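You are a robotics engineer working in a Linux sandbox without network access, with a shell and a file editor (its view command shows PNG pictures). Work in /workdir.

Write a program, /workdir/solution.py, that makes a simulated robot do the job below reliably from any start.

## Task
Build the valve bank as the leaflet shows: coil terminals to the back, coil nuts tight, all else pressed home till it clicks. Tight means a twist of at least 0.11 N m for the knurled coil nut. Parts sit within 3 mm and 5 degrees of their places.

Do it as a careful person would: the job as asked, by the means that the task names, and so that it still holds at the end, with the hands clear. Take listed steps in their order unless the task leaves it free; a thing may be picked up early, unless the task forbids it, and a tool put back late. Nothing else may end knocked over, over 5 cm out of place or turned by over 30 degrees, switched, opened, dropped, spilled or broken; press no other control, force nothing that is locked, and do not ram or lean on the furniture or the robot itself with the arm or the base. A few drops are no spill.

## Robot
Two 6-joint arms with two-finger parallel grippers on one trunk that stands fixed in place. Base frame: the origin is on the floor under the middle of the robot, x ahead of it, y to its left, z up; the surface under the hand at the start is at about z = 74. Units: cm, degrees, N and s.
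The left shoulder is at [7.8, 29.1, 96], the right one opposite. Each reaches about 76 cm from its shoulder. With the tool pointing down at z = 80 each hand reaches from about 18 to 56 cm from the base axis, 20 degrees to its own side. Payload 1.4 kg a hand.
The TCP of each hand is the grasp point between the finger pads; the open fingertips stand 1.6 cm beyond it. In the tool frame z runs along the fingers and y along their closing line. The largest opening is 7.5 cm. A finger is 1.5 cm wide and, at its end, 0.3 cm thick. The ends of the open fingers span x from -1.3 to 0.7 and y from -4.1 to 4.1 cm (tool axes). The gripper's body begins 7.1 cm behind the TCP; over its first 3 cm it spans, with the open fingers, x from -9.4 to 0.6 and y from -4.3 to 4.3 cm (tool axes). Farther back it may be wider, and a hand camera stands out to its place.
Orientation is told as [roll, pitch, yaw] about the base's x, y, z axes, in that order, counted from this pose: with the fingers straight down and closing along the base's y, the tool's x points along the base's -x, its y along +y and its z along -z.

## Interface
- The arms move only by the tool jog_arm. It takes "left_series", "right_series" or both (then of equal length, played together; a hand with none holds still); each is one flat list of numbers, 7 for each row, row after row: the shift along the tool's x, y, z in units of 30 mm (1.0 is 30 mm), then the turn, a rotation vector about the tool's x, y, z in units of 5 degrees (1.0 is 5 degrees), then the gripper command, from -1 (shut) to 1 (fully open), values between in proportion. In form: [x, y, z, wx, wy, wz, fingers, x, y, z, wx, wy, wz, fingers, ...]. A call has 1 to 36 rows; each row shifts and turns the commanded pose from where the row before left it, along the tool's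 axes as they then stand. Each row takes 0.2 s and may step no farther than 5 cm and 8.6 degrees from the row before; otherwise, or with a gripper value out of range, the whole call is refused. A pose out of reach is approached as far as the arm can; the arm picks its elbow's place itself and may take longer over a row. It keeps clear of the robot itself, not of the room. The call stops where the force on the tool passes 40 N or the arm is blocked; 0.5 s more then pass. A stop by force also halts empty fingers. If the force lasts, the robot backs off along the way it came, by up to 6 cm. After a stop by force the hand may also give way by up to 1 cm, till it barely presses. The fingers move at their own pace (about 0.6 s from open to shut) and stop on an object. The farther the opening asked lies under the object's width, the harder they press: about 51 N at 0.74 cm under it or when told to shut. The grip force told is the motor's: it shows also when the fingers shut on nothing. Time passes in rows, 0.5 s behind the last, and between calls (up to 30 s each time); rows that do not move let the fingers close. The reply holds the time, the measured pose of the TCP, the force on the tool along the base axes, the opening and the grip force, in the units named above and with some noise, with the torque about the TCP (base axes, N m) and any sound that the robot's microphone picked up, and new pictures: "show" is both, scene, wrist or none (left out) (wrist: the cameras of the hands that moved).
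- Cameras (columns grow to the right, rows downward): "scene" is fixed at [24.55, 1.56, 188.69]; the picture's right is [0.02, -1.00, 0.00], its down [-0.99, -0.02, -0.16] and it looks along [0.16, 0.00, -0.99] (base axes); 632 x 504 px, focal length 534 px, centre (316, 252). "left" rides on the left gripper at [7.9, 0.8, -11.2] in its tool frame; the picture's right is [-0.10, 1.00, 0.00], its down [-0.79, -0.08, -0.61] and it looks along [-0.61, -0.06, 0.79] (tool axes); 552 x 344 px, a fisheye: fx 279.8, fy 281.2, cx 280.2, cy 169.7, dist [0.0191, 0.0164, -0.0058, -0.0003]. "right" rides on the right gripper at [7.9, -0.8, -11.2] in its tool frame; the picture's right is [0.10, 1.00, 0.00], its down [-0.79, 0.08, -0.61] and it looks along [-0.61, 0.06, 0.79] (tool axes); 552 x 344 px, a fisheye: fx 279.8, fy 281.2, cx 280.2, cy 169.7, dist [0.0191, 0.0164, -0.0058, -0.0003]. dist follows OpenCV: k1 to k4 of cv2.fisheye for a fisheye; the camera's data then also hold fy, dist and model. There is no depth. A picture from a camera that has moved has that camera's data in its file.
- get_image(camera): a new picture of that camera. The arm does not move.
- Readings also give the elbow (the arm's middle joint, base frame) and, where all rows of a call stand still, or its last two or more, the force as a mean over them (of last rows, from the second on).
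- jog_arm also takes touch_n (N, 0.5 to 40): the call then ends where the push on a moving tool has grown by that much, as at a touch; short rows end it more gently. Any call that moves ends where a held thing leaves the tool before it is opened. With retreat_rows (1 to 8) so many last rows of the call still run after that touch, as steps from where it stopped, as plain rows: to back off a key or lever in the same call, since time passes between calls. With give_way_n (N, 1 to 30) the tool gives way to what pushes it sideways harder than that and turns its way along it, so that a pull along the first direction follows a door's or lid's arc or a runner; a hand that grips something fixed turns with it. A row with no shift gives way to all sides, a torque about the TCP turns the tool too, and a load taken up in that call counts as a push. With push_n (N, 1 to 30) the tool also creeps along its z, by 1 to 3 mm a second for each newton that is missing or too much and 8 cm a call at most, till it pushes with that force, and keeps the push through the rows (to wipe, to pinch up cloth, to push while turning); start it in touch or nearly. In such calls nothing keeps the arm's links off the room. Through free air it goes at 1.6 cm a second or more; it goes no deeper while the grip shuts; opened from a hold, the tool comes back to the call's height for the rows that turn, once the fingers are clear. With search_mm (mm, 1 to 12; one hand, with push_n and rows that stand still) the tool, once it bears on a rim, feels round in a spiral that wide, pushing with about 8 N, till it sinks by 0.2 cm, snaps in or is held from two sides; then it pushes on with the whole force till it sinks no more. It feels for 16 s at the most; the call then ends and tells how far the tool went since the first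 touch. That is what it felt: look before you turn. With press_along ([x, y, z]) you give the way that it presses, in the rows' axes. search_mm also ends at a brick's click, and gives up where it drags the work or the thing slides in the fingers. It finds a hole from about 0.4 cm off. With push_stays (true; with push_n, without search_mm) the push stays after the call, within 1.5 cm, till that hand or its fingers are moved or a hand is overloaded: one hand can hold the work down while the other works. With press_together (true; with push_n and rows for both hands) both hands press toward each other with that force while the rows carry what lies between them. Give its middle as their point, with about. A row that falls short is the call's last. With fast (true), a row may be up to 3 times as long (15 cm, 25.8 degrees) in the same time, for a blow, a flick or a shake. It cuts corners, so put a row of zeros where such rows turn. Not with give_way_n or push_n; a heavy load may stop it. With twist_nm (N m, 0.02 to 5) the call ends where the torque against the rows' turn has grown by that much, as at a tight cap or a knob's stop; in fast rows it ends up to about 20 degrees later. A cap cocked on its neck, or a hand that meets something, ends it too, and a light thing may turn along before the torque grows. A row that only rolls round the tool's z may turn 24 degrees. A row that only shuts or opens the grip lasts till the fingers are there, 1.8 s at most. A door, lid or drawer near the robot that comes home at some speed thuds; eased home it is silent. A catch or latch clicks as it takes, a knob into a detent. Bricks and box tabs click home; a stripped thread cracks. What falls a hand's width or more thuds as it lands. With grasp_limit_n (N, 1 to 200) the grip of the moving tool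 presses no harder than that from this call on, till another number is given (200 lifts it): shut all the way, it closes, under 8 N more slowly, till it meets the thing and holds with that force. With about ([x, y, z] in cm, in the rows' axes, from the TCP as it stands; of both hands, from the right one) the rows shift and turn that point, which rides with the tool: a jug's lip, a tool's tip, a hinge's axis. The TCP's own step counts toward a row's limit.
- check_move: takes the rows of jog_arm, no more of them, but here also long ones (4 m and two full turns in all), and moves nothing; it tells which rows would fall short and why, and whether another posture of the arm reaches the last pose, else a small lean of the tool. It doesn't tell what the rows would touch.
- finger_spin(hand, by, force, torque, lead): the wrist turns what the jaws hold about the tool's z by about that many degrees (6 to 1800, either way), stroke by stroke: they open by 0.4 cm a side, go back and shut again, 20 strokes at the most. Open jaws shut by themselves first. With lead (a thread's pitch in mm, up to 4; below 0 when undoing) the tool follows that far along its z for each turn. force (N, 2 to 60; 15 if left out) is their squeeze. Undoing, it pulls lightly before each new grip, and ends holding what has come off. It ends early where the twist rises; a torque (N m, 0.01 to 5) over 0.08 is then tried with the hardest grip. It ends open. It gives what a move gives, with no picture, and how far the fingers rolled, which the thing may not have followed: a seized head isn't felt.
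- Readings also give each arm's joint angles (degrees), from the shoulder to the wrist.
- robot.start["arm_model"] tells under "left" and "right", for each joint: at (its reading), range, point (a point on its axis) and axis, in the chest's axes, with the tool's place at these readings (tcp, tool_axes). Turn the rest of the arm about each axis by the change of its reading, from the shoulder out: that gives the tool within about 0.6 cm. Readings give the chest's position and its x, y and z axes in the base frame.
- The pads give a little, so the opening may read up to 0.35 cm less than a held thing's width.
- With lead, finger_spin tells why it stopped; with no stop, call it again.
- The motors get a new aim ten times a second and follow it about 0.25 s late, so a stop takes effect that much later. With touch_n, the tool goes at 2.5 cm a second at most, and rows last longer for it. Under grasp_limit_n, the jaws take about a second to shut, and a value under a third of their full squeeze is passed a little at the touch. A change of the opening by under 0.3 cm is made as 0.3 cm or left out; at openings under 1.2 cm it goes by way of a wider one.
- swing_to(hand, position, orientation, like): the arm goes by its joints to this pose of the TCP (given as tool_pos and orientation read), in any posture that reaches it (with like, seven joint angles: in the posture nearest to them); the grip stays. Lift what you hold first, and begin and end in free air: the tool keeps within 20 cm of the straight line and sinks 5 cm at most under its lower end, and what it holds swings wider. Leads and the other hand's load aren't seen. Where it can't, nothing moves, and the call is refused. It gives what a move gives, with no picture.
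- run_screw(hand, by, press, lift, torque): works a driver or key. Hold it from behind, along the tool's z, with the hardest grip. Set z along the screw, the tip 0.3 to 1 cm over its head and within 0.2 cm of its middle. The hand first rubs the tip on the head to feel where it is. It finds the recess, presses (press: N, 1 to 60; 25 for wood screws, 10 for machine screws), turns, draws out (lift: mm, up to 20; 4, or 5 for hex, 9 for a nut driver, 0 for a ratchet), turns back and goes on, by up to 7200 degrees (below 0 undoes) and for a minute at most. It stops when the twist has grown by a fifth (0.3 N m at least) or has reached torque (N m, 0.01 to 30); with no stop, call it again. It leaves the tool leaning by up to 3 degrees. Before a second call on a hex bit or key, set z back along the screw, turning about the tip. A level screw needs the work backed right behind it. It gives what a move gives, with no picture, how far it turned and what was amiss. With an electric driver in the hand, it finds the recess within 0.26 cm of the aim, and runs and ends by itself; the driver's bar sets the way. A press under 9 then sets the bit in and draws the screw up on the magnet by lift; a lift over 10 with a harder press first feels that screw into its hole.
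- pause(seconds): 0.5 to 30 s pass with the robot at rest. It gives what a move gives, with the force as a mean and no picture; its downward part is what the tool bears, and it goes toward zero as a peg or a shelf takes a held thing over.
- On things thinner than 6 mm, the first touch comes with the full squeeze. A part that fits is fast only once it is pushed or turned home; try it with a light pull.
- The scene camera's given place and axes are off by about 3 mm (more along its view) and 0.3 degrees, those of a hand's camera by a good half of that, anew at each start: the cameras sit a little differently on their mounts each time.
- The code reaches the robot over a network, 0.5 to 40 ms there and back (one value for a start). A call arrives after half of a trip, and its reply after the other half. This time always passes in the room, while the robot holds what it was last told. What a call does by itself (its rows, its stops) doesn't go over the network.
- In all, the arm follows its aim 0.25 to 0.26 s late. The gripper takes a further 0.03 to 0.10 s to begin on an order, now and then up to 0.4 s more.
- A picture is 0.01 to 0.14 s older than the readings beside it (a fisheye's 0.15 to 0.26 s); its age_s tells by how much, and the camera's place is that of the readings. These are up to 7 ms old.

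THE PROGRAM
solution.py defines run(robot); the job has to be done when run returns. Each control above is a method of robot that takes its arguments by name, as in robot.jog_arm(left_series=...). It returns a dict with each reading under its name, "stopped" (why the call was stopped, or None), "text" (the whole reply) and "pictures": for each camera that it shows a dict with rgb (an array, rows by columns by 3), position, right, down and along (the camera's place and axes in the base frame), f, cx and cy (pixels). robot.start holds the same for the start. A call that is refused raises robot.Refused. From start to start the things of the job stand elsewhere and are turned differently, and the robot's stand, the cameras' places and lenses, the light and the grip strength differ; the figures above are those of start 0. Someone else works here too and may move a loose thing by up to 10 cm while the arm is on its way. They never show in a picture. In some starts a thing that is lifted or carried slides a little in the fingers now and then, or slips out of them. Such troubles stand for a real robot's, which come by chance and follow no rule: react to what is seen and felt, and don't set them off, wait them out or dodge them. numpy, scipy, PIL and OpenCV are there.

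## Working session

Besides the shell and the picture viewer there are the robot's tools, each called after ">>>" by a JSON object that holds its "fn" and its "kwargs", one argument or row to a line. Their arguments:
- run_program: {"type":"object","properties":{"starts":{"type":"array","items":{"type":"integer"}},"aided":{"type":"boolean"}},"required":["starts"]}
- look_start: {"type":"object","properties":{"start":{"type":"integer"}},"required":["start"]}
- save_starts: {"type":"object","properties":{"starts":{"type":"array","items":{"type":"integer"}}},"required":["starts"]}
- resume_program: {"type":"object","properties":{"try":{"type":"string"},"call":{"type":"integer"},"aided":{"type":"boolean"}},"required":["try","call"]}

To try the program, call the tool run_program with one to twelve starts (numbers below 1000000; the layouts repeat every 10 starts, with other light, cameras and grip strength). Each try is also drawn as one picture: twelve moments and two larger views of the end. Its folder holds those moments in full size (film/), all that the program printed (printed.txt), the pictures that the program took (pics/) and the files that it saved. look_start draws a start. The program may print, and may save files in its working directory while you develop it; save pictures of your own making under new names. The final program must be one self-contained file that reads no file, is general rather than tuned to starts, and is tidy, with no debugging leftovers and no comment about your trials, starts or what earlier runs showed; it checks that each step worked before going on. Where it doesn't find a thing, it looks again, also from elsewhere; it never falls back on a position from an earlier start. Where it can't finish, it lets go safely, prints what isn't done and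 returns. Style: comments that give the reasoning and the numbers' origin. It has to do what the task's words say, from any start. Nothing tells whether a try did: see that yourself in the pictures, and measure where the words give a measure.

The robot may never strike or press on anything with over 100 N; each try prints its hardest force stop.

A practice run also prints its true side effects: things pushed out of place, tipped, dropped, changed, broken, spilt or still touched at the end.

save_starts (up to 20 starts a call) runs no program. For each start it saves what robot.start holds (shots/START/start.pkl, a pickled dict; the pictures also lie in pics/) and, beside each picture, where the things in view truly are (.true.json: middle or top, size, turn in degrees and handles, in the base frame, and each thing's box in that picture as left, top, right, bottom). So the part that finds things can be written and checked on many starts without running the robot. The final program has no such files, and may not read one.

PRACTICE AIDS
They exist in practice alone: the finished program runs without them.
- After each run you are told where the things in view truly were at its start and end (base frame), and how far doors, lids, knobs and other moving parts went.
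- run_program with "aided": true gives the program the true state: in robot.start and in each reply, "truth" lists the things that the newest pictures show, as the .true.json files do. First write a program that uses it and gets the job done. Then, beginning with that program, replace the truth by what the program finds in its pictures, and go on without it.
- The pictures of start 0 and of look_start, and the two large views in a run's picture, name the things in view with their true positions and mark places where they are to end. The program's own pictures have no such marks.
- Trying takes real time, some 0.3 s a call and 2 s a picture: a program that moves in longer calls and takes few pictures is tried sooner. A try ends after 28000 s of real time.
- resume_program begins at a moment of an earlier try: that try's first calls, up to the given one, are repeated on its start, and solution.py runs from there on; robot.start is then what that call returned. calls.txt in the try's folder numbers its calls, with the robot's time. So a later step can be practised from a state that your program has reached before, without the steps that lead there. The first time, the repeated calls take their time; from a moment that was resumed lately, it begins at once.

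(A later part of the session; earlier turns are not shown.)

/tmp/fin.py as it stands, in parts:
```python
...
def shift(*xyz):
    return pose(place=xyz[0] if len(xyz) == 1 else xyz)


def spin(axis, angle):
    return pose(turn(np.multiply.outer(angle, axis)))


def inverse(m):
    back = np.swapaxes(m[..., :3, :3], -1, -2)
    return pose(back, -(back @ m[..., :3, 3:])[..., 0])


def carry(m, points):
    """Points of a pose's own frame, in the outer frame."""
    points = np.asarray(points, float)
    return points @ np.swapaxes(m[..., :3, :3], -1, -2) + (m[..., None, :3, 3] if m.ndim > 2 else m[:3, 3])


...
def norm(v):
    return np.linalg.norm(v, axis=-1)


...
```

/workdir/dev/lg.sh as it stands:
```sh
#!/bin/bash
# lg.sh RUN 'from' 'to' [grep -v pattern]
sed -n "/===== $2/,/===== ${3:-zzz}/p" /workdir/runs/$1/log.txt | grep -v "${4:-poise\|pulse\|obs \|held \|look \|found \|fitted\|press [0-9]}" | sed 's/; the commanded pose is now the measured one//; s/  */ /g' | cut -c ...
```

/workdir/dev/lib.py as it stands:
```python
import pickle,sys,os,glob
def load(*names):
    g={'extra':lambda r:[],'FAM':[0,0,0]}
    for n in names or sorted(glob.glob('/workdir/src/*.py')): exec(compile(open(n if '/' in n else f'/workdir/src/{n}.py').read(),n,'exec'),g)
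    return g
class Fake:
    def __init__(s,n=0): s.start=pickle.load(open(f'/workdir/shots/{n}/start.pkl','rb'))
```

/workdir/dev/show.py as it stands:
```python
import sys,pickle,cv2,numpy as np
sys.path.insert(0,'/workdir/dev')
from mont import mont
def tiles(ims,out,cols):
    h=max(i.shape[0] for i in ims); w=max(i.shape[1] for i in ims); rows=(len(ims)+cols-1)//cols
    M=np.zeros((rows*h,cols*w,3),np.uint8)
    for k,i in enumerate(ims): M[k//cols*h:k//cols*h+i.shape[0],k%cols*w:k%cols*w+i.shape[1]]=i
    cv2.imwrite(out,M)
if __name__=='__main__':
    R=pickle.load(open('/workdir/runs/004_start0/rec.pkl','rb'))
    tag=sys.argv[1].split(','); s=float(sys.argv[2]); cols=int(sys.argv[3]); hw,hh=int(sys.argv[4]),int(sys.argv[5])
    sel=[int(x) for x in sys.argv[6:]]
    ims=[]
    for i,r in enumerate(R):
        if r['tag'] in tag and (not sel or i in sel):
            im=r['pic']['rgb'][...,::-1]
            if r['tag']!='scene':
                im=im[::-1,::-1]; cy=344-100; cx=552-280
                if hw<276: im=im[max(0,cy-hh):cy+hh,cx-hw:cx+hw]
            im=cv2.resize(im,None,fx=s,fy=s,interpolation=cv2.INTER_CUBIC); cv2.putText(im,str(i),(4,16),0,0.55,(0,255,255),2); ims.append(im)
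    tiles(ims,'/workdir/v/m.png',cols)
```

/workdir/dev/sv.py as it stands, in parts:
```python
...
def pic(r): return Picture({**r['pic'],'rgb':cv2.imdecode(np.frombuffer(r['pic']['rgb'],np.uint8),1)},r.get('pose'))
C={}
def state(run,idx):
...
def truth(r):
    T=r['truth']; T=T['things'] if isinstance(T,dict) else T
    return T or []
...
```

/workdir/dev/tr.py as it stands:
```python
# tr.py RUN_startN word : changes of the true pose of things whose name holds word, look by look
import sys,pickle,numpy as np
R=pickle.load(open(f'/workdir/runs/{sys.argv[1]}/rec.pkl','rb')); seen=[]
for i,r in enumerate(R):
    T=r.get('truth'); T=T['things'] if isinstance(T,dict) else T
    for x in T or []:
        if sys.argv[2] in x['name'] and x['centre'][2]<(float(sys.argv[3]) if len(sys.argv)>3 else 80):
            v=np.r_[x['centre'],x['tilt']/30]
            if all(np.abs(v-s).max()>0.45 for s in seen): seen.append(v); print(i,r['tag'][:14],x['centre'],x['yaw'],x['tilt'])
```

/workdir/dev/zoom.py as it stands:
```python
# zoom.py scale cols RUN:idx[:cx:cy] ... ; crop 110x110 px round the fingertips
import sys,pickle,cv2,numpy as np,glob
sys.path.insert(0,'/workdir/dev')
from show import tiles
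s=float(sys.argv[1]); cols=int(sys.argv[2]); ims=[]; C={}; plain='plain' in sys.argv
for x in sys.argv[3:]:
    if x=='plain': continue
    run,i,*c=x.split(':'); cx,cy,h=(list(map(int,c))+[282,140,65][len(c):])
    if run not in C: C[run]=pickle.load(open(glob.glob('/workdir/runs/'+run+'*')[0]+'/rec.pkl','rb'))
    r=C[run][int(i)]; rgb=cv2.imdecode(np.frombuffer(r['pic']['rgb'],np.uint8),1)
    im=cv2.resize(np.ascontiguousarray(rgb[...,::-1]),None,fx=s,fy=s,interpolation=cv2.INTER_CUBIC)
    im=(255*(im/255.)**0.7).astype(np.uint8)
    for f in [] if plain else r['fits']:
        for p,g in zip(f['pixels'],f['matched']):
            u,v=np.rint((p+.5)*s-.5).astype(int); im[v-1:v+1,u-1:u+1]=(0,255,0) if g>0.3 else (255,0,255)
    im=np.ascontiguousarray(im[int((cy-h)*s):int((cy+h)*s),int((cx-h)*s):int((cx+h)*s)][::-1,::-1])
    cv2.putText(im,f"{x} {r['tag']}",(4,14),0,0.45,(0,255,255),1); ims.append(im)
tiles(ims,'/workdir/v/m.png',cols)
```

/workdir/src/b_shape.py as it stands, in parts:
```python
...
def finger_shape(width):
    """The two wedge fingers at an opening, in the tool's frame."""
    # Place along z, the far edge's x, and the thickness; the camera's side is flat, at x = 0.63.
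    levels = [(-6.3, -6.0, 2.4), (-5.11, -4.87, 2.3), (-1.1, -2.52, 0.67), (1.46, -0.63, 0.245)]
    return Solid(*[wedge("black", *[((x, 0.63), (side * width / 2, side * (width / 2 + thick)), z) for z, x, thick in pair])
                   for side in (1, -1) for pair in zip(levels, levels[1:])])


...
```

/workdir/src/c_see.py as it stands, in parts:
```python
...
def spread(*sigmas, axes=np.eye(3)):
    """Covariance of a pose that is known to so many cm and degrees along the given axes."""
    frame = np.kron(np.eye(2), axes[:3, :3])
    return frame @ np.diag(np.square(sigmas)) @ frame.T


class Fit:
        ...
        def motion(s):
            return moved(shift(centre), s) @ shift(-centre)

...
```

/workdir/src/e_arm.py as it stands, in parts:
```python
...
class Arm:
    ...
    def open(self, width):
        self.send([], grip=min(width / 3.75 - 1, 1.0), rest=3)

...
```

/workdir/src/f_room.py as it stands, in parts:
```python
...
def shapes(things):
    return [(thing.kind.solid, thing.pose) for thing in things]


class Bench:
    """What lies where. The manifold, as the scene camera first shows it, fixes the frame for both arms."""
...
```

```bash
cd /workdir; cat dev/k1.py; dev/lg.sh 029_start10 'nut on the blue' 'nut on the yellow' | cut -c1-170 | head -60
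```

```text
# sideways tilt of valves with what sits on them, against the truth
from sv import *
np.set_printoptions(precision=2)
for a in sys.argv[1:]:
    run,ids=a.split(':')
    for idx in map(int,ids.split(',')):
        R,B,steps=state(run,idx); r=R[idx]; P=pic(r); own=[(finger_shape(r['width']),r['tool']),(RAIL,r['tool'])]
        m=B.manifold; c=carry(m.pose,[0,np.clip(carry(inverse(m.pose),r['tool'][:3,3])[1],-15,15),DECK])
        f=Fit(P,shapes([m]),shapes(B.built)+own,c,spread(.3,.3,.3,1,1,1),10,5); P.pose=inverse(f.motion)@P.pose
        T={x['name'].split()[0]:x for x in truth(r) if 'bank valve' in x['name']}; o=[]
        for v in steps[:4]:
            th=[s.thing for s in steps if s.thing and (s is v or v in s.hosts)]
            others=shapes([t for t in [m]+B.built if t not in th])+own; res=[]
            for t in (0,3,-3):
                lean=v.seat@spin(EX,t)@inverse(v.seat)
                g=Fit(P,[(x.kind.solid,lean@x.pose) for x in th],others,v.seat[:3,3],spread(.05,.05,.05,2,.5,.7),4,3)
                res.append((g.share,g.count,turn_of(g.motion@lean)[0]))
            b=max(res); x=T.get(v.name.split()[0])
            o.append(f"{v.name[:3]} {b[2]:.1f} ({b[0]:.2f},{b[1]}) first {res[0][2]:.1f} true {x and x['tilt']}")
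        print(run,idx,r['tag'][:13],round(f.share,2),' | '.join(o),flush=True)
===== nut on the blue valve 1040.9 779.3 806
 later silencer [ 61.58 -38.19 74.88] 5.13
 later silencer [ 64.02 -26.14 74.88] 1.83
 later stopper [ 62.84 -32.58 74.63] 2.94
 later nut [ 59.57 -19.32 74.61] 1.31
 pick nut R [ 59.57 -19.32 74.61] lean 40.0 yaw 60.0 w 2.05 $ 1.7 4.9 True False
 rest 0 19.17 2.93 0.72 99
 rest 2 12.29 1.96 0.39 108
 find nut [-0.15 0. -0. ] 0
 pick nut R [ 59.43 -19.35 74.61] lean 40.0 yaw 63.79 w 2.05 $ 1.7 4.9 True False
 lower 1.3 1.41 [ 0.01 0.8 0.02 -0.06 0.1 0.02] [-1.69 1.37]
 touch True 0.04 -0.12
 grasp nut width 1.94 2.05 50.8 [ 0.07 -0.16 0.08 0.61 -0.17 0.41]
 collar 0.7 0.31
 lower 1.33 1.33 [ 0. 1.21 0.1 -0.1 -0.01 -0.02] [-1.69 1.37]
 entry 1 [ 0.13 0.06 0.71 -0.74 -0.74 -0. ]
 lower 1.93 1.93 [-0. 0.91 0.1 -0.29 0.29 -0.01] [-1.69 1.37]
 pull -0.05 [ 0.01 -0.02 0.57 -0.64 1.33 -11.06] [-2.7, -2.7, -7.1]
 pressed nut on the blue valve True False [ 0.01 -0.02 0.57 -0.64 1.33 -11.06]
 off nut on the blue valve [ 0.01 0. 0.53 0.56 0.61 -0.01] [([50.9, 7.7, 84.2], 75.0, 0)]
 stroke 7.13 165.0 15.0 60.0
 lower 1.41 1.66 [-0.04 0.92 0.05 -0.06 -0.06 -0.05] [-1.81 1.16]
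 lower 0.75 0.89 [ 0.01 0.12 0.22 -0.11 -0.04 0.02] [-1.81 1.16]
 lower 0.76 0.9 [ 0.02 0.47 0.1 -0.09 0.02 -0.01] [-1.81 1.16]
 stroke 0.48 [-0.01 0. 0.18] turned 163.06 z 0.09 2.01 0 [([50.9, 7.5, 84.1], -88.0, 1)]
 lower 1.15 1.35 [ 0.1 1. 0.04 -0.1 -0.1 0.02] [-1.81 1.23]
 lower 0.48 0.57 [-0.06 0.12 0.02 -0. -0. 0.01] [-1.81 1.23]
 lower 0.57 0.68 [-0.07 0.1 0.1 -0.1 -0.01 0. ] [-1.81 1.23]
 lower 0.65 0.77 [-0.03 0.16 -0.14 -0.02 -0.01 -0.02] [-1.81 1.23]
 lower 0.76 0.91 [ 0.01 0.59 0.1 -0.1 -0.01 0.03] [-1.81 1.23]
 stroke 0.42 [-0.12 0.15 -0.11] turned 162.26 z -0.13 2.01 0 [([50.9, 7.7, 84.1], 107.0, 0)]
 lower 1.0 1.18 [ 0.02 1.1 0.28 -0.12 0.02 -0.01] [-1.81 1.26]
 stroke 0.36 [-0.01 0.19 0.03] turned 162.34 z 0.02 2.01 0 [([50.9, 7.7, 84.0], -57.0, 0)]
 lower 0.97 1.15 [-0.05 1.07 0.1 -0.06 0. -0.02] [-1.81 1.27]
 stroke 0.31 [0.07 0.18 0.11] turned 162.66 z 0.04 2.01 0 [([50.9, 7.6, 83.9], 140.0, 0)]
 lower 1.0 1.18 [ 0.02 0.64 -0.01 -0.06 -0.07 -0.01] [-1.81 1.31]
 lower 0.65 0.77 [-0.03 0.07 0.02 -0.04 -0. 0.03] [-1.81 1.31]
 lower 0.66 0.78 [-0.03 0.1 0.61 -0.17 -0.03 0.01] [-1.81 1.31]
 stroke 0.25 [-0.14 0.07 0.16] turned 162.38 z 0.09 2.01 0 [([50.9, 7.6, 83.9], -26.0, 0)]
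 lower 0.89 1.05 [-0.1 1.12 0.11 -0.02 -0. -0.01] [-1.81 1.44]
 stroke 0.19 [-0.02 0.04 -0.03] turned 162.62 z -0.08 1.99 0 [([50.9, 7.6, 83.8], 169.0, 0)]
 lower 0.98 1.15 [-0.04 1.23 0.22 -0.1 0.02 0. ] [-1.81 1.43]
 stroke 0.14 [ 0.01 0.03 -0.08] turned 162.55 z -0.14 2.01 0 [([50.9, 7.6, 83.8], 5.0, 0)]
 lower 0.87 1.03 [ 0.03 0.83 0.08 -0.06 -0.03 0. ] [-1.81 1.44]
 stroke 0.08 [0.07 0.14 0.23] turned 162.49 z 0.12 2.01 0 [([50.9, 7.7, 83.7], -158.0, 0)]
 lower 0.93 1.1 [ 0.08 0.11 0.9 -0.18 -0.01 0.03] [-1.81 1.4 ]
 lower 0.5 0.6 [ 0.02 0.26 0.32 -0.1 -0.03 -0.01] [-1.81 1.4 ]
 stroke 0.02 [-0.03 0.07 0.06] turned 162.75 z -0.02 1.99 0 [([50.9, 7.7, 83.7], 36.0, 0)]
 lower 0.86 1.02 [ 0.01 1.09 0.12 -0.06 -0.05 -0.05] [-1.81 1.41]
 stroke 0 [ 0.02 0.17 -0.05] turned 163.25 z -0.1 2.01 0 [([50.9, 7.6, 83.6], -128.0, 0)]
 lower 0.87 1.03 [ 0.01 1.46 -0.54 -0.02 -0.01 -0.01] [-1.81 1.44]
 !! ['stopped in row 7 (left hand): the torque grew by the amount asked']
 stroke 0 [0.18 0.11 0.26] turned 31.59 z 0.23 1.94 1 [([50.9, 7.6, 83.6], -151.0, 0)]
 lower 0.84 1.0 [ 0.07 0.7 0.09 -0.08 -0. 0.04] [-1.81 1.46]
 lower 0.41 0.48 [-0.03 0.54 0.17 -0.08 -0.02 0. ] [-1.81 1.46]
 lower -0.36 -0.42 [ 0.01 -0.1 -0.17 0.07 -0. 0.03] [-1.81 1.46]
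 !! ['stopped in row 3 (left hand): the torque grew by the amount asked']
 stroke 0 [ 0.04 0.17 -0.13] turned 3.46 z -0.14 1.96 2 [([50.9, 7.7, 83.6], -152.0, 0)]
 off nut on the blue valve [ 0.03 -0.01 -0.02 0.29 0.29 -0. ] [([50.9, 7.7, 83.6], -152.0, 0)]
===== nut on the green valve 1385.8 1117.4 985
```

```bash
cd /workdir; cat > dev/k2.py <<'E'
# coil yaw in the screw pictures against the truth
from sv import *
import sv
np.set_printoptions(precision=2)
def state2(run,idx):
    d=glob.glob('/workdir/runs/'+run+'*')[0]
    if d not in C: R=pickle.load(open(d+'/rec.pkl','rb')); C[d]=R,Bench(pic(R[0]),[])
    return state(run,idx)
E=[]
for run in sys.argv[1:]:
    R,B,steps=state2(run,0); cur=None; o=[]
    for idx,r in enumerate(R):
        if r['tag'].startswith('check nut'): cur=r['tag'][6:]
        if r['tag']!='screw' or idx%3: continue
        R,B,steps=state2(run,idx); P=pic(r); own=[(finger_shape(r['width']),r['tool']),(RAIL,r['tool'])]
        s=next(s for s in steps if s.name==cur); v,c=s.hosts
        T=[x for x in truth(r) if 'plug-on' in x['name'] and abs(x['centre'][1]-s.seat[1,3])<2 and x['centre'][2]>81]
        N=[x for x in truth(r) if 'nut' in x['name'] and abs(x['centre'][1]-s.seat[1,3])<2 and x['centre'][2]>81]
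        if not T or not N: continue
        s.thing.pose=shift(0,0,N[0]['centre'][2]-83.6)@s.seat
        m=B.manifold; cc=carry(m.pose,[0,np.clip(carry(inverse(m.pose),r['tool'][:3,3])[1],-15,15),DECK])
        f=Fit(P,shapes([m]),shapes(B.built)+own,cc,spread(.3,.3,.3,1,1,1),10,5); P.pose=inverse(f.motion)@P.pose
        others=shapes([t for t in [m]+B.built if t is not c.thing])+own; res=[]
        for a in (0,-4,4):
            place=c.seat@spin(EZ,a)
            g=Fit(P,[(COIL_KIND.solid,place)],others,place[:3,3],spread(.08,.08,.05,1,1,3),4,2)
            res.append((g.share*g.count,g.share,g.count,gap(c.seat,g.motion@place)[5]))
        b=max(res); t=T[0]['yaw']+90
        o.append(f"{idx}:{t:.0f}>{res[0][3]:.1f},{b[3]:.1f}({b[1]:.2f})"); E.append((t,res[0][3],b[3],b[1]))
    print(run,' '.join(o),flush=True)
E=np.array(E); print(len(E),(E[:,1:3]-E[:,:1]).mean(0),(E[:,1:3]-E[:,:1]).std(0),np.abs(E[:,1:3]-E[:,:1]).max(0))
E
cd dev; (python3 k2.py 029_start10 029_start17 028_start1 > /tmp/a.txt &  python3 k2.py 027_start5 029_start11 029_start19 > /tmp/b.txt; wait); cat /tmp/a.txt /tmp/b.txt | fold -w 230
```

```text
029_start10 105:-4>-3.5,-3.5(0.70) 108:-4>-3.4,-3.4(0.71) 111:-4>-3.4,-3.4(0.74) 114:-5>-3.5,-3.5(0.72) 123:0>0.8,1.7(0.68) 126:-3>-1.6,-1.6(0.62) 129:-3>-0.5,-5.8(0.54) 132:-3>-1.7,-4.5(0.58) 135:-3>-1.1,-5.1(0.36) 144:0>3.4,3.9(
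0.56) 147:0>2.2,2.9(0.63) 150:0>1.5,2.6(0.72) 153:0>1.4,2.7(0.61) 156:0>1.0,-0.5(0.79) 159:-1>0.2,0.2(0.66) 171:0>-0.4,-0.4(0.70) 174:0>-0.3,-0.3(0.68) 177:0>-0.1,-0.1(0.73) 180:0>0.5,-0.6(0.73)
029_start17 147:-4>-3.0,-4.1(0.76) 150:-4>-2.9,-3.8(0.83) 153:-4>-3.4,-4.3(0.76) 156:-5>-2.7,-2.7(0.77) 168:1>1.4,-0.9(0.69) 171:1>1.0,1.0(0.70) 174:1>0.6,1.8(0.71) 177:1>-0.1,-0.1(0.74) 186:0>-0.9,-0.9(0.71) 189:0>-1.1,-1.1(0.63)
 192:0>-0.8,-0.8(0.59) 195:0>-1.2,-1.2(0.63) 207:1>-0.5,-0.5(0.69) 210:1>-0.1,-2.0(0.66) 213:1>-0.1,-3.2(0.61) 216:0>-0.4,0.5(0.68)
028_start1 117:-1>0.1,0.1(0.72) 120:-1>0.2,-0.1(0.69) 123:0>0.1,0.1(0.63) 126:1>0.9,1.2(0.69) 129:0>0.6,1.2(0.70) 138:0>0.2,0.3(0.75) 141:0>0.2,0.5(0.82) 144:0>0.2,0.5(0.79) 147:2>1.5,1.7(0.83) 150:2>1.5,1.5(0.63) 153:1>1.1,0.9(0.
83) 168:0>1.1,0.3(0.73) 171:0>1.0,-0.1(0.71) 174:-3>-1.0,-1.0(0.73) 177:-4>-1.9,-1.9(0.76) 180:-3>-1.2,-0.5(0.77) 192:2>1.4,1.4(0.75) 195:2>1.0,2.2(0.72) 198:-3>2.3,-2.6(0.54) 201:0>1.5,2.1(0.39) 204:0>0.3,-0.2(0.69)
56 [0.59 0.21] [1.25 1.52] [5.25 4.23]
027_start5 99:-1>0.2,-0.9(0.76) 102:-2>-0.1,-0.1(0.75) 105:-2>-0.7,-1.3(0.71) 108:-3>-1.7,-2.3(0.75) 111:-3>-1.9,-2.3(0.80) 123:-1>-1.0,-1.8(0.56) 126:-1>-1.1,-1.1(0.65) 129:-1>-0.8,0.8(0.64) 132:-1>-0.6,-0.6(0.67) 135:-1>-0.9,-1.
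4(0.65) 144:-1>0.6,0.6(0.68) 147:-1>-0.9,-1.8(0.69) 150:-1>-0.9,-0.9(0.70) 153:-1>-0.8,-1.6(0.75) 165:-1>-0.1,-0.1(0.73) 168:-1>-0.2,-1.6(0.73) 171:-1>-0.5,-0.5(0.74) 174:-1>-1.0,-1.0(0.75)
029_start11 123:0>0.3,0.5(0.64) 126:0>0.3,0.5(0.70) 129:0>0.1,0.2(0.66) 132:0>0.4,0.5(0.71) 135:0>0.3,0.7(0.76) 144:3>2.9,2.5(0.63) 147:3>3.0,3.1(0.65) 150:3>2.7,2.7(0.67) 153:2>1.9,1.9(0.66) 156:1>1.3,1.1(0.63) 159:1>0.9,0.6(0.74
) 174:-2>-1.2,-0.5(0.74) 177:-2>-1.2,4.4(0.15) 180:-2>-0.6,-1.3(0.76) 183:-2>-1.1,-1.6(0.78) 186:-2>0.0,0.0(0.80) 198:-1>1.7,-1.1(0.67) 201:-1>1.0,2.8(0.37) 204:-1>-0.7,-1.4(0.64) 207:-1>-0.7,-1.5(0.56) 210:-1>-0.1,-0.1(0.65)
029_start19 114:-1>0.7,1.4(0.73) 117:-1>-0.5,-0.9(0.69) 120:-1>-0.2,0.4(0.62) 123:-1>0.1,-0.1(0.78) 135:-1>0.3,-0.5(0.78) 138:-1>0.1,0.1(0.72) 141:-1>1.5,1.5(0.68) 144:2>1.6,1.6(0.70) 156:0>-1.0,-0.0(0.63) 159:0>-0.7,-1.3(0.62) 16
2:0>-1.0,-1.0(0.63) 165:-1>-1.7,-3.0(0.62) 174:0>-0.9,0.4(0.67) 177:0>-0.7,-0.7(0.62) 180:0>-0.5,-1.3(0.64) 183:0>-0.4,-1.0(0.62)
55 [0.5  0.42] [0.86 1.31] [2.74 6.38]
```

```bash
cd /workdir; W=160 dev/lg.sh 029_start17 'stopper in the orange' 'back sil' "poise\|pulse\|obs \|found \|lower\|later" | head -36; echo; W=160 dev/lg.sh 029_start19 'stopper in the orange' 'back sil' "poise\|pulse\|obs \|found \|lower\|rest \|later\|press [0-9]" | head -75
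```

```text
===== stopper in the orange valve 1648.8 3012.1 1965
 pick stopper R [ 64.52 -57.96 74.63] lean 50.0 yaw 15.51 w 1.27 $ 5.51 13.83 True False
 look 230 pick stopper 3021.6
 rest 0 11.12 2.1 0.52 68
 find stopper [-0.92 -0.18 -0. ] 0
 look 231 confirm stopper 3026.8
 rest 0 11.14 2.56 0.68 49
 find stopper [0. 0.18 0. ] 0
 pick stopper R [ 64.4 -57.7 74.63] lean 50.0 yaw 18.65 w 1.27 $ 2.64 10.96 True False
 look 232 pick stopper 3032.1
 rest 0 11.15 2.16 0.62 71
 find stopper [-0.74 -0.55 0. ] 0
 pick stopper R [ 64.07 -58.08 74.63] lean 50.0 yaw 26.55 w 1.27 $ 5.05 13.38 True False
 look 233 pick stopper 3036.2
 touch True 0.12 -0.47
 grasp stopper width 1.16 1.27 54.0 [ 0.09 -0.15 0.55 0.3 -0.44 -0.18]
 look 234 pick stopper 3055.7
 held 0 0.0 0.2 34 [ 0.05 0.02 0. -0. 0.01 0.01]
 held 12 0.0 0.61 31 [ 0.03 0.01 -0.15 -5.51 10.92 -0.04]
 look 235 insert stopper in the orange valve 3066.1
 held 0 0.0 0.45 34 [ 0. 0.02 -0.21 -0.51 -0.28 -0.03]
 held 0 1.2 0.72 30 [ 0.12 -0.06 -1.05 -0.41 -0.25 -0.02]
 look 236 insert stopper in the orange valve 3072.0
 held 0 0.0 0.8 30 [0. 0.02 0.09 0.14 0.06 0.02]
 entry 1 [ 0.26 -0.03 0.69 0.19 -0.82 -0.01]
 press 4 [ 45.75 -23. 80.26] [2.8, -1.0, 7.0] 1.13 
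 !! ['stopped in row 1 (right hand): the held thing left the tool']
 press 8 [ 45.57 -24.19 77.88] [3.1, 0.0, 0.7] 0.0 stopped in row 1 (right hand): the held thing left the tool
SNAG stopper in the orange valve Snag('the part slipped out of the fingers') ['insert', 'enter', 'inside', 'check_load']
 look 237 survey
 look 238 confirm stopper 3097.7
 rest 0 15.14 2.42 0.54 40
 find stopper [-0.37 0.37 -0. ] 0
== hard stopper [81.07 18.65 74.63] 39.95 inf [-11.31 11.31 0. ]
== drag stopper [81.07 18.65 74.63] [-11.31 11.31 0. ] lean 60.0 [ 0.5 0.43 0.75 0.87 -0.25 -0.43 -0. 0.87 -0.5 ]
 look 239 drag 3135.9

===== stopper in the orange valve 1227.4 2640.2 1707
 pick stopper R [ 63.7 -36.02 74.63] lean -30.0 yaw -119.63 w 1.27 $ 3.7 33.22 False False
 look 195 pick stopper 2656.8
 find stopper [ 0. 0. -0.] 0
 pick stopper R [ 63.66 -36.02 74.63] lean -30.0 yaw -118.08 w 1.27 $ 5.72 35.24 False False
 look 196 pick stopper 2660.8
 touch True 0.02 -0.08
 grasp stopper width 1.16 1.27 57.8 [-0.05 0.12 0.08 -0.04 -0.11 0.08]
 look 197 pick stopper 2676.9
 held 0 0.0 0.64 55 [-0.05 -0.05 -0.01 0.07 -0.04 -0.08]
 look 198 put 2690.7
 held 0 0.0 0.7 56 [-0.02 -0.01 -0.25 -0.79 -0.01 0.11]
 pick stopper R [ 36.09 -13.39 74.63] lean 50.0 yaw 90.51 w 1.27 $ 2.48 10.8 True False
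 look 199 pick stopper 2704.2
 find stopper [ 0. -0.18 0. ] 0
 pick stopper R [ 36.12 -13.52 74.63] lean 50.0 yaw 90.14 w 1.27 $ 2.48 10.8 True False
 look 200 pick stopper 2708.2
 touch True 0.12 -0.02
 grasp stopper width 1.16 1.27 58.3 [ 0.08 0.03 0.11 -0.08 -0.23 0.02]
 look 201 pick stopper 2716.3
 held 0 0.0 0.34 33 [ 0. 0.09 0. -0.11 -0. 0.01]
 held 12 0.0 0.81 39 [ -0.02 -0.07 -0.51 -11.83 -0.05 0.01]
 look 202 insert stopper in the orange valve 2727.9
 held 0 0.0 0.78 40 [ 0.01 0. 0.04 -0.12 -0.04 -0.01]
 look 203 insert stopper in the orange valve 2734.7
 held 0 0.0 0.71 40 [ 0.01 -0. 0.01 -0.02 0.01 -0. ]
 entry 1 [ 0.35 -0.01 0.95 -0.27 -1.19 0.99]
 !! ['the right tool went since the first touch: [-0.02, 0.03, -0.02]']
 search [-0.1 0.1 1.09] 2755.9
 pressed stopper in the orange valve False False [ -0.1 0.1 1.09 1.89 -0.41 120.31]
 look 204 insert stopper in the orange valve 2759.1
 held 0 0.0 0.66 41 [ 0. 0. 0.01 -0.07 -0.02 -0. ]
 look 205 insert stopper in the orange valve 2763.1
 held 0 0.0 0.6 41 [ 0. -0. 0.01 0.09 0.04 0. ]
 look 206 insert stopper in the orange valve 2767.5
 held 0 0.0 0.77 41 [-0. 0. -0.01 -0.09 -0.05 -0. ]
 entry 2 [ 0.13 0.04 0.71 0.33 -0.76 -0.38]
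 !! ['the right tool went since the first touch: [-0.03, 0.03, -0.02]']
 search [-0.2 0.11 1.11] 2788.7
 pressed stopper in the orange valve False False [ -0.2 0.11 1.11 1.79 -1.33 118.9 ]
 look 207 insert stopper in the orange valve 2795.2
 held 0 0.0 0.72 41 [-0. 0. 0.01 0.02 -0.01 0. ]
 look 208 insert stopper in the orange valve 2800.0
 held 0 0.0 0.57 42 [ 0. 0. 0.01 -0. 0. -0. ]
 entry 1 [ 0.41 -0.15 0.89 -1.37 -1.55 0.47]
 !! ['the right tool went since the first touch: [-0.04, 0.0, -0.01]']
 search [0.08 0.04 1.14] 2821.2
 pressed stopper in the orange valve False False [ 0.08 0.04 1.14 0.36 -0.98 89.63]
 look 209 insert stopper in the orange valve 2824.4
 held 0 0.0 0.67 42 [-0. -0. -0. -0.03 -0.01 0. ]
 look 210 insert stopper in the orange valve 2832.1
 held 0 0.0 0.72 42 [-0. 0. 0.02 -0.08 -0.01 0. ]
 look 211 insert stopper in the orange valve 2835.5
 held 0 0.0 0.78 42 [0. 0. 0.01 0.07 0.01 0. ]
 look 212 insert stopper in the orange valve 2838.1
 held 0 0.0 0.77 42 [-0. 0. 0.01 -0.02 -0. -0. ]
 entry 3 [-0.02 0.11 0.58 1.19 -0.84 0.87]
 !! ['the right tool went since the first touch: [-0.02, -0.01, -0.02]']
 search [-0.2 0.28 1.22] 2859.1
 pressed stopper in the orange valve False False [-0.2 0.28 1.22 3.23 -3.88 89.68]
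 look 213 insert stopper in the orange valve 2862.3
 held 0 0.0 0.76 42 [ 0. 0. -0.01 0.01 0. 0. ]
 look 214 insert stopper in the orange valve 2869.5
 held 0 0.0 0.72 42 [ 0. 0. -0.01 0.03 0. 0. ]
 look 215 insert stopper in the orange valve 2872.9
 held 0 0.0 0.58 43 [0. 0. 0.02 0.08 0. 0. ]
 entry 2 [ 0.41 -0.28 0.65 -0.17 -0.93 -0.11]
 !! ['the right tool went since the first touch: [-0.03, 0.0, -0.01]']
 search [ 0.2 -0.26 1.17] 2894.2
 pressed stopper in the orange valve False False [ 0.2 -0.26 1.17 0.98 -0.88 89.11]
SNAG stopper in the orange valve Snag('the part does not find its seat') ['attempt', '<lambda>', 'place', 'insert']
 look 216 survey
 pick stopper R [ 39.92 -24.92 74.63] lean 0.0 yaw -89.77 w 1.27 $ 4.81 32.76 False False
 look 217 pick stopper 2916.0
 find stopper [ 0. 0. -0.] 0
```

```bash
cd /workdir; python3 dev/zoom.py 3.4 4 029_start17:{233,234,235,236}:282:130:50 029_start19:{200,201,203,210}:282:130:50 ; python3 - <<'E'
import pickle,numpy as np
for run,ids in (('029_start17',range(232,237)),('029_start19',range(200,216))):
    R=pickle.load(open(f'/workdir/runs/{run}/rec.pkl','rb'))
    for i in ids:
        r=R[i]; T=r['truth']; T=T['things'] if isinstance(T,dict) else T
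        h=r['tool']@r['held'] if r['held'] is not None else None
        print(run,i,[(x['centre'],x['yaw'],x['tilt']) for x in T if 'stopper' in x['name'] and np.linalg.norm(np.array(x['centre'])-r['tool'][:3,3])<8],np.round(h[:3,3]+1.4*h[:3,2],2),np.round(np.degrees(np.arccos(h[2,2]))))
E
```

```text
029_start17 232 [([64.8, -56.3, 74.6], 115.0, 90)] [ 64.93 -57.74  79.63] 90.0
029_start17 233 [([64.8, -56.3, 74.6], 115.0, 90)] [ 64.5  -58.07  77.67] 90.0
029_start17 234 [([64.7, -55.8, 74.8], 124.0, 89)] [ 64.07 -58.13  74.17] 90.0
029_start17 235 [([47.3, -22.2, 83.4], 12.0, 17)] [ 46.66 -23.35  84.04] 4.0
029_start17 236 [([45.8, -17.0, 80.8], 161.0, 0), ([46.2, -22.0, 82.5], 12.0, 13)] [ 45.93 -23.33  82.26] 1.0
029_start19 200 [([35.3, -13.0, 74.6], 91.0, 90)] [ 36.06 -13.59  78.62] 169.0
029_start19 201 [([35.2, -13.0, 74.7], 6.0, 90)] [ 36.   -13.5   74.63] 90.0
029_start19 202 [([46.9, -21.9, 84.2], -64.0, 15), ([45.8, -17.0, 80.8], 129.0, 0)] [ 47.53 -22.2   84.05] 4.0
029_start19 203 [([46.2, -22.0, 82.7], -63.0, 13), ([45.8, -17.0, 80.8], 129.0, 0)] [ 46.94 -22.24  82.62] 1.0
029_start19 204 [([46.0, -21.9, 84.0], -64.0, 12), ([45.8, -17.0, 80.8], 129.0, 0)] [ 46.8  -22.26  83.93] 1.0
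029_start19 205 [([46.0, -22.1, 82.3], -64.0, 13), ([45.8, -17.0, 80.8], 129.0, 0)] [ 46.73 -22.35  82.24] 1.0
029_start19 206 [([46.0, -22.0, 82.4], -64.0, 13), ([45.8, -17.0, 80.8], 129.0, 0)] [ 46.75 -22.26  82.41] 1.0
029_start19 207 [([46.7, -22.0, 84.1], -94.0, 13), ([45.8, -17.0, 80.8], 129.0, 0)] [ 47.53 -22.32  84.05] 4.0
029_start19 208 [([46.2, -22.2, 82.6], -93.0, 14), ([45.8, -17.0, 80.8], 129.0, 0)] [ 47.02 -22.4   82.54] 2.0
029_start19 209 [([45.8, -22.1, 84.0], -94.0, 12), ([45.8, -17.0, 80.8], 129.0, 0)] [ 46.66 -22.3   83.96] 2.0
029_start19 210 [([45.7, -22.0, 82.2], -93.0, 11), ([45.8, -17.0, 80.8], 129.0, 0)] [ 46.52 -22.19  82.13] 1.0
029_start19 211 [([45.8, -21.9, 82.3], -93.0, 10), ([45.8, -17.0, 80.8], 129.0, 0)] [ 46.69 -22.22  82.35] 2.0
029_start19 212 [([45.7, -22.0, 82.2], -93.0, 11), ([45.8, -17.0, 80.8], 129.0, 0)] [ 46.63 -22.25  82.26] 2.0
029_start19 213 [([45.6, -22.0, 84.1], -94.0, 8), ([45.8, -17.0, 80.8], 129.0, 0)] [ 46.44 -22.19  84.19] 5.0
029_start19 214 [([46.4, -22.1, 82.6], -94.0, 12), ([45.8, -17.0, 80.8], 129.0, 0)] [ 47.27 -22.29  82.6 ] 2.0
029_start19 215 [([46.2, -22.3, 82.3], -94.0, 13), ([45.8, -17.0, 80.8], 129.0, 0)] [ 47.07 -22.48  82.32] 1.0
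```

View /workdir/v/m.png

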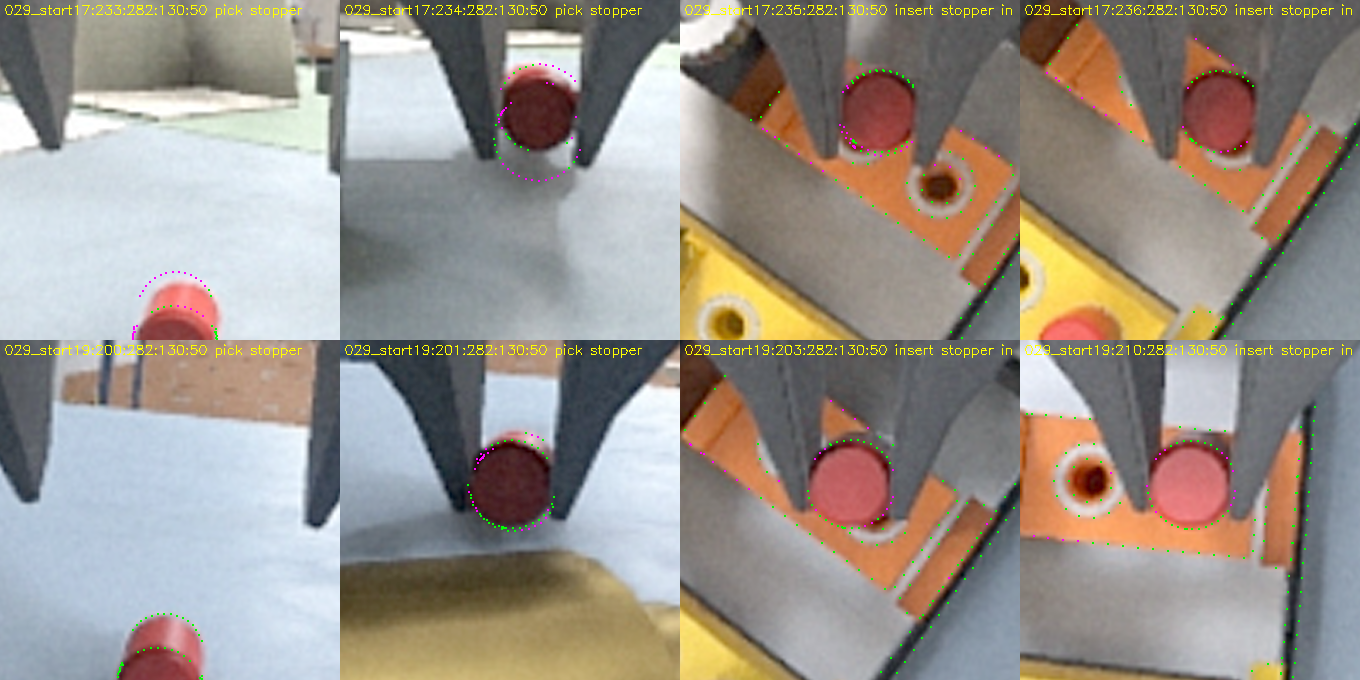

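```bash
cd /workdir; W=170 dev/lg.sh 029_start16 'yellow valve' 'orange valve' "poise\|pulse\|obs \|found \|lower\|rest \|later" | head -90
```

```text
===== yellow valve 436.3 510.8 420
 pick yellow valve R [ 30.47 -46.65 75.1 ] lean -30.0 yaw -31.44 w 0.78 $ 1.78 21.98 False False
 look 37 pick yellow valve 527.6
 find yellow valve [ 0. 0. -0.] 1
 pick yellow valve R [ 30.53 -46.6 75.1 ] lean -30.0 yaw -31.41 w 0.78 $ 1.78 21.98 False False
 look 38 pick yellow valve 531.8
 touch True 0.27 0.09
 grasp yellow valve width 0.76 0.78 60.2 [ 0.41 0.01 0.17 -0.5 -0.73 0.61]
 look 39 pick yellow valve 540.8
 held 0 0.0 0.75 477 [ 0.05 0.01 -0. -0.18 0.37 -0.39]
 look 40 put 550.0
 held 0 0.0 0.79 456 [-0.07 -0.03 -0.01 -0.48 0.97 -0.07]
 pick yellow valve R [ 37. -50.96 77. ] lean 20.0 yaw -75.2 w 2.2 $ 0.11 0.62 True False
 look 41 pick yellow valve 579.4
 find yellow valve [ 0.82 -1.24 0. ] 0
 pick yellow valve R [ 37.65 -51.91 77. ] lean 20.0 yaw -74.83 w 2.2 $ 0.11 0.62 True False
 look 42 pick yellow valve 584.2
 touch False 0.61 0.55
 grasp yellow valve width 2.18 2.2 60.2 [0.04 0.17 0.07 0.44 0.11 0.27]
 look 43 pick yellow valve 597.3
 held 0 0.0 0.32 738 [ 0.09 -0.22 0.19 1.07 0.5 0.14]
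 look 44 insert yellow valve 605.3
 held 0 0.0 0.38 688 [-0.04 -0.01 -0.1 0.19 1.28 0.18]
 look 45 insert yellow valve 615.9
 held 0 0.0 0.47 715 [-0.04 -0.04 -0.02 -0.12 0.69 0.93]
 look 46 insert yellow valve 619.5
 held 0 0.0 0.44 712 [ 0.01 -0.01 0.02 -0.04 -0.3 0.03]
 entry 2 [ 0.09 0.18 0.35 -0.29 0.68 0.11]
 press 4 [ 49.3 -15.68 78.03] [0.5, -0.1, 7.7] 2.18 
 press 8 [ 49.36 -15.62 78.07] [0.9, 0.2, 10.6] 2.18 
 press 12 [ 49.35 -15.58 78.06] [1.2, -0.4, 14.8] 2.18 
 press 16 [ 49.29 -15.64 78. ] [0.6, 0.6, 19.0] 2.18 
 press 20 [ 49.16 -15.67 77.89] [0.4, 0.2, 21.1] 2.18 
 press 120 [ 49.04 -15.74 77.7 ] [-0.6, -0.2, 22.9] 2.18 
 press 24 [ 48.97 -15.72 77.4 ] [2.7, 0.4, 26.6] 2.18 
 press 124 [ 49. -15.73 77.43] [-0.2, -0.4, 25.6] 2.18 
 look 47 insert yellow valve 636.8
 held 0 0.0 0.37 708 [-0.02 0.01 0.2 -0.13 0.61 -0.26]
 pressed yellow valve True False [-0.3 0.08 0.51 -0.89 2.28 -0.1 ]
 look 48 check yellow valve 643.4
 fitted yellow valve 0.8 0.44 663 [ 0.03 0.03 0.75 -1.95 1.35 -1.18]
 off yellow valve [ 0.03 0.03 0.75 -1.95 1.35 -1.18] []
 tap right 1.0 lean 10.0 yaw 90.0
 look 49 tap 652.3
 press 5 [ 49.98 -15.6 83.96] [-3.5, 0.7, 10.9] 0.63 
 press 10 [ 50.02 -15.53 83.99] [-1.0, -0.1, 14.7] 0.63 
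 press 15 [ 50.03 -15.6 84.02] [-2.8, -0.6, 18.3] 0.63 
 press 20 [ 50.1 -15.53 84.02] [-3.1, 0.6, 24.4] 0.63 
 press 120 [ 50. -11.19 81.61] [1.4, 6.0, 14.8] 0.65 
 press 24 [ 49.82 -11.3 81.23] [-1.4, 0.4, 25.9] 0.65 
 press 124 [ 49.85 -11.19 81.44] [1.9, 1.9, 26.3] 0.67 
 press 28 [ 49.7 -11.07 80.99] [0.6, 1.8, 30.1] 0.67 
 !! ['stopped in row 11 (right hand): the arm was blocked']
 press 128 [ 49.81 -11.17 81.55] [-1.2, -0.9, 1.4] 0.65 stopped in row 11 (right hand): the arm was blocked
 look 50 check yellow valve 697.4
 look 51 check yellow valve 704.5
 look 52 check yellow valve 710.1
 look 53 check yellow valve 717.9
 off yellow valve None []
SNAG yellow valve Snag('the part is not on its seat') ['attempt', '<lambda>', 'secure']
 look 54 survey
 look 55 survey
 look 56 hunt yellow valve 766.0
 look 57 hunt yellow valve 778.9
 look 58 hunt yellow valve 800.4
 look 59 hunt yellow valve 817.9
 look 60 hunt yellow valve 835.5
 look 61 hunt yellow valve 851.1
 look 62 hunt yellow valve 865.1
 look 63 hunt yellow valve 877.1
 look 64 hunt yellow valve 892.7
 look 65 hunt yellow valve 911.7
 look 66 hunt yellow valve 929.0
 look 67 hunt yellow valve 943.9
 look 68 hunt yellow valve 959.4
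 look 69 hunt yellow valve 973.2
== hunted yellow valve [ 49.47 -50.43 75.1 ] 1 0.54
 look 70 confirm yellow valve 989.5
 find yellow valve [0.41 1.24 0. ] 1
 look 71 confirm yellow valve 996.0
 find yellow valve [ 0.41 -1.24 0. ] 1
== hard yellow valve [ 52.41 -51.66 75.1 ] 40.0 inf None
SNAG yellow valve Snag('no hand can take it') ['attempt', '<lambda>', 'place', 'make_way']
 look 72 survey
 look 73 confirm yellow valve 1045.9
 find yellow valve [0.41 1.65 0. ] 1
== hard yellow valve [ 52.47 -49.96 75.1 ] 40.0 inf None
SNAG yellow valve Snag('no hand can take it') ['attempt', '<lambda>', 'place', 'make_way']
 look 74 survey
 look 75 confirm yellow valve 1096.3
```

```bash
cd /workdir; python3 dev/tr.py 029_start16 yellow | head -20; python3 dev/zoom.py 1.5 3 029_start16:{41,43,46,48,49,70}:276:172:170
```

```text
0 survey [63.0, -3.9, 75.1] -66.0 90
10 put [29.1, -47.1, 77.1] -144.0 89
11 pick coil [29.9, -47.4, 75.1] 156.0 90
40 put [34.6, -51.5, 78.4] -166.0 1
41 pick yellow va [36.4, -51.9, 77.7] -164.0 11
```

View /workdir/v/m.png

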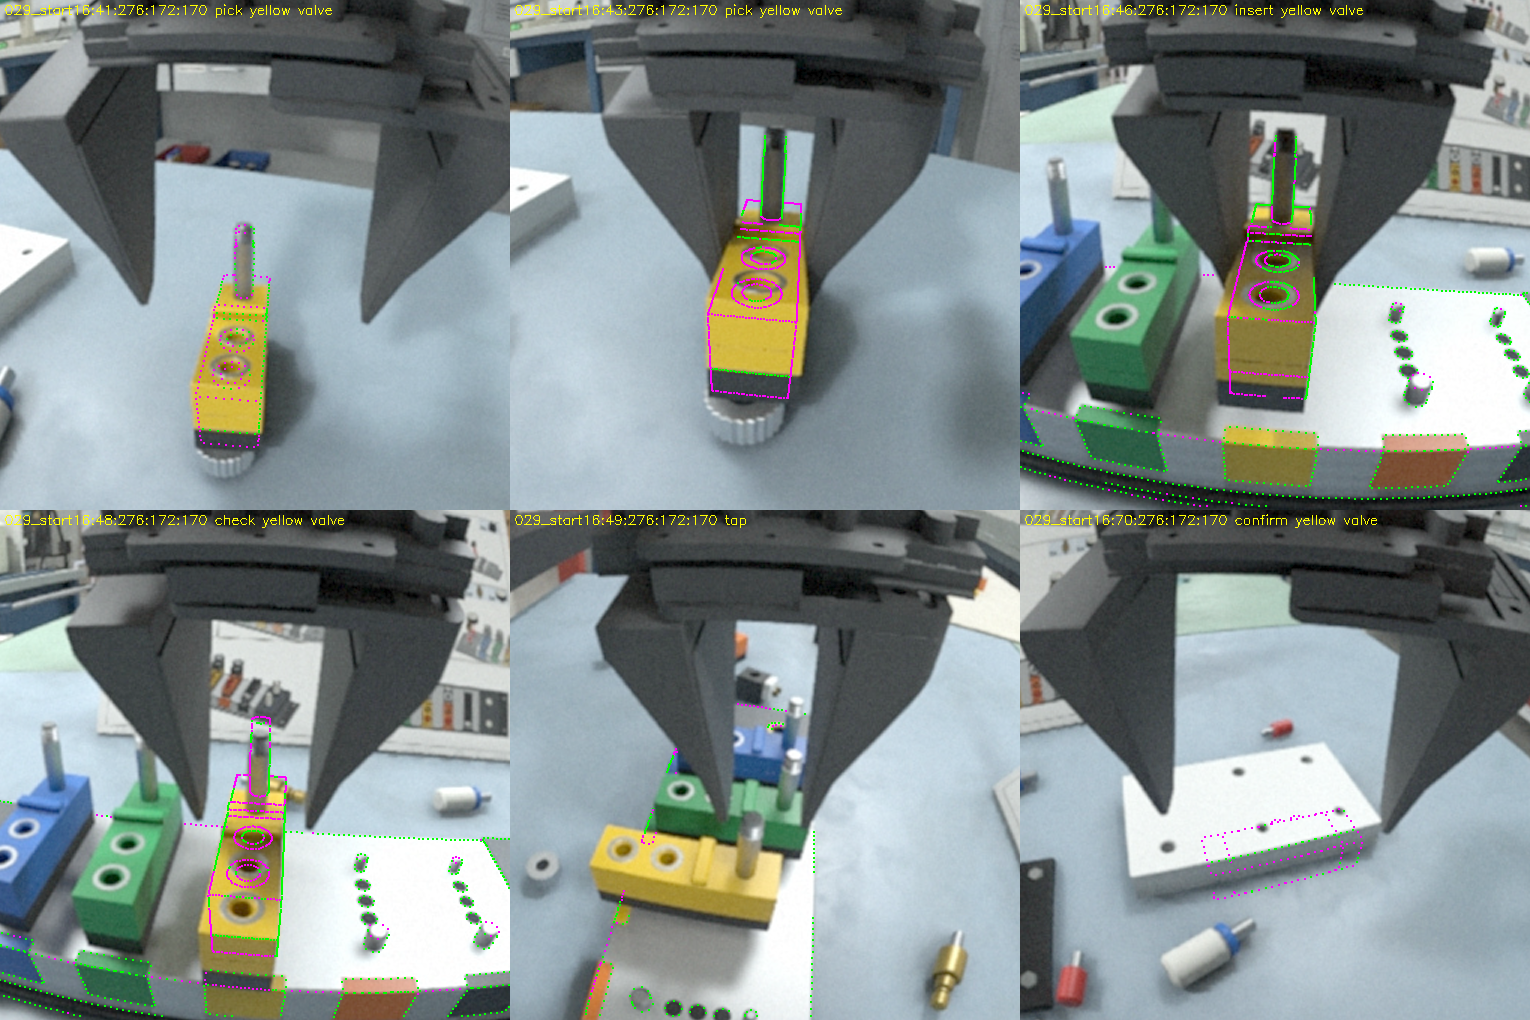

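```bash
cd /workdir; cat > dev/h1.py <<'E'
import re,glob,collections,numpy as np
G=collections.defaultdict(list); O=collections.defaultdict(list); SW=[]; I=collections.defaultdict(list)
for f in sorted(glob.glob('/workdir/runs/02[6-9]*/log.txt')):
    L=open(f).read().split('\n'); kind=None
    for i,l in enumerate(L):
        m=re.match(r'    grasp (.*) width',l)
        if m: kind=m[1].split()[-1]; first=True
        if l.startswith('    look') and kind:
            H=[]
            for k in range(i+1,min(i+30,len(L))):
                if L[k].startswith('    look'): break
                if L[k].startswith('      held'): H.append(L[k].split())
            if H:
                (G if first else O)[kind].append(float(H[-1][3]))
                if first and len(H)>1: SW.append((f[14:26],l.split()[1],kind,H[0][3],H[-1][1:5]))
                first=False
        m=re.match(r'      rest \d (\S+) (\S+) (\S+)',l)
        if m: last=float(m[2]) if not L[i-1].startswith('      rest') else last
        m=re.match(r'      find (.*) \[',l)
        if m and L[i-1].startswith('      rest'): I[m[1].split()[-1]].append(last)
for k in G: print(k,len(G[k]),'grasp',np.percentile(G[k],[0,3,10,50]).round(2),'later',np.percentile(O[k],[0,3,10,50]).round(2),'identify',np.percentile(I[k],[0,3,10,50]).round(2), np.sort(I[k])[:8])
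for s in SW: print(s)
E
python3 dev/h1.py
```

```text
silencer 52 grasp [0.23 0.35 0.47 0.58] later [0.4  0.5  0.53 0.65] identify [0.24 0.55 1.74 2.94] [0.24 0.25 0.47 0.55 0.69 0.69 0.73 1.1 ]
valve 139 grasp [0.27 0.5  0.63 0.77] later [0.23 0.62 0.73 0.8 ] identify [0.3  0.45 0.74 2.35] [0.3  0.31 0.37 0.39 0.43 0.44 0.5  0.5 ]
plate 28 grasp [0.74 0.81 0.83 0.9 ] later [0.67 0.8  0.89 0.92] identify [1.66 1.79 2.21 2.94] [1.66 1.75 1.86 2.13 2.19 2.23 2.24 2.44]
coil 101 grasp [0.2  0.39 0.52 0.66] later [0.23 0.4  0.5  0.66] identify [1.91 2.08 3.24 3.82] [1.91 1.96 1.99 2.03 2.1  2.15 2.16 2.21]
nut 76 grasp [0.46 0.5  0.56 0.76] later [0.41 0.56 0.64 0.82] identify [0.41 0.9  1.12 3.23] [0.41 0.46 0.68 0.7  0.91 0.94 0.97 1.02]
stopper 119 grasp [0.26 0.37 0.4  0.54] later [0.33 0.42 0.48 0.61] identify [0.63 2.18 2.56 3.48] [0.63 1.19 1.25 1.71 1.73 1.82 2.06 2.09]
gauge 16 grasp [0.44 0.49 0.56 0.69] later [0.44 0.52 0.61 0.71] identify [1.31 1.37 1.44 2.59] [1.31 1.43 1.44 2.33 2.52 2.52 2.53 2.58]
nipple 28 grasp [0.14 0.29 0.36 0.46] later [0.15 0.47 0.54 0.7 ] identify [2.03 2.26 2.36 2.92] [2.03 2.3  2.34 2.36 2.4  2.46 2.5  2.51]
('027_start4/l', '192', 'stopper', '0.06', ['12', '0.0', '0.45', '31'])
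('028_start1/l', '372', 'stopper', '0.34', ['12', '0.0', '0.54', '85'])
('028_start1/l', '409', 'stopper', '0.33', ['12', '0.0', '0.54', '84'])
('028_start8/l', '328', 'stopper', '0.36', ['12', '0.0', '0.64', '109'])
('029_start12/', '318', 'stopper', '0.3', ['12', '0.0', '0.6', '85'])
('029_start17/', '234', 'stopper', '0.2', ['12', '0.0', '0.61', '31'])
('029_start18/', '182', 'nut', '0.35', ['12', '0.0', '0.56', '63'])
('029_start19/', '201', 'stopper', '0.34', ['12', '0.0', '0.81', '39'])
('029_start19/', '223', 'stopper', '0.27', ['12', '0.0', '0.71', '33'])
```

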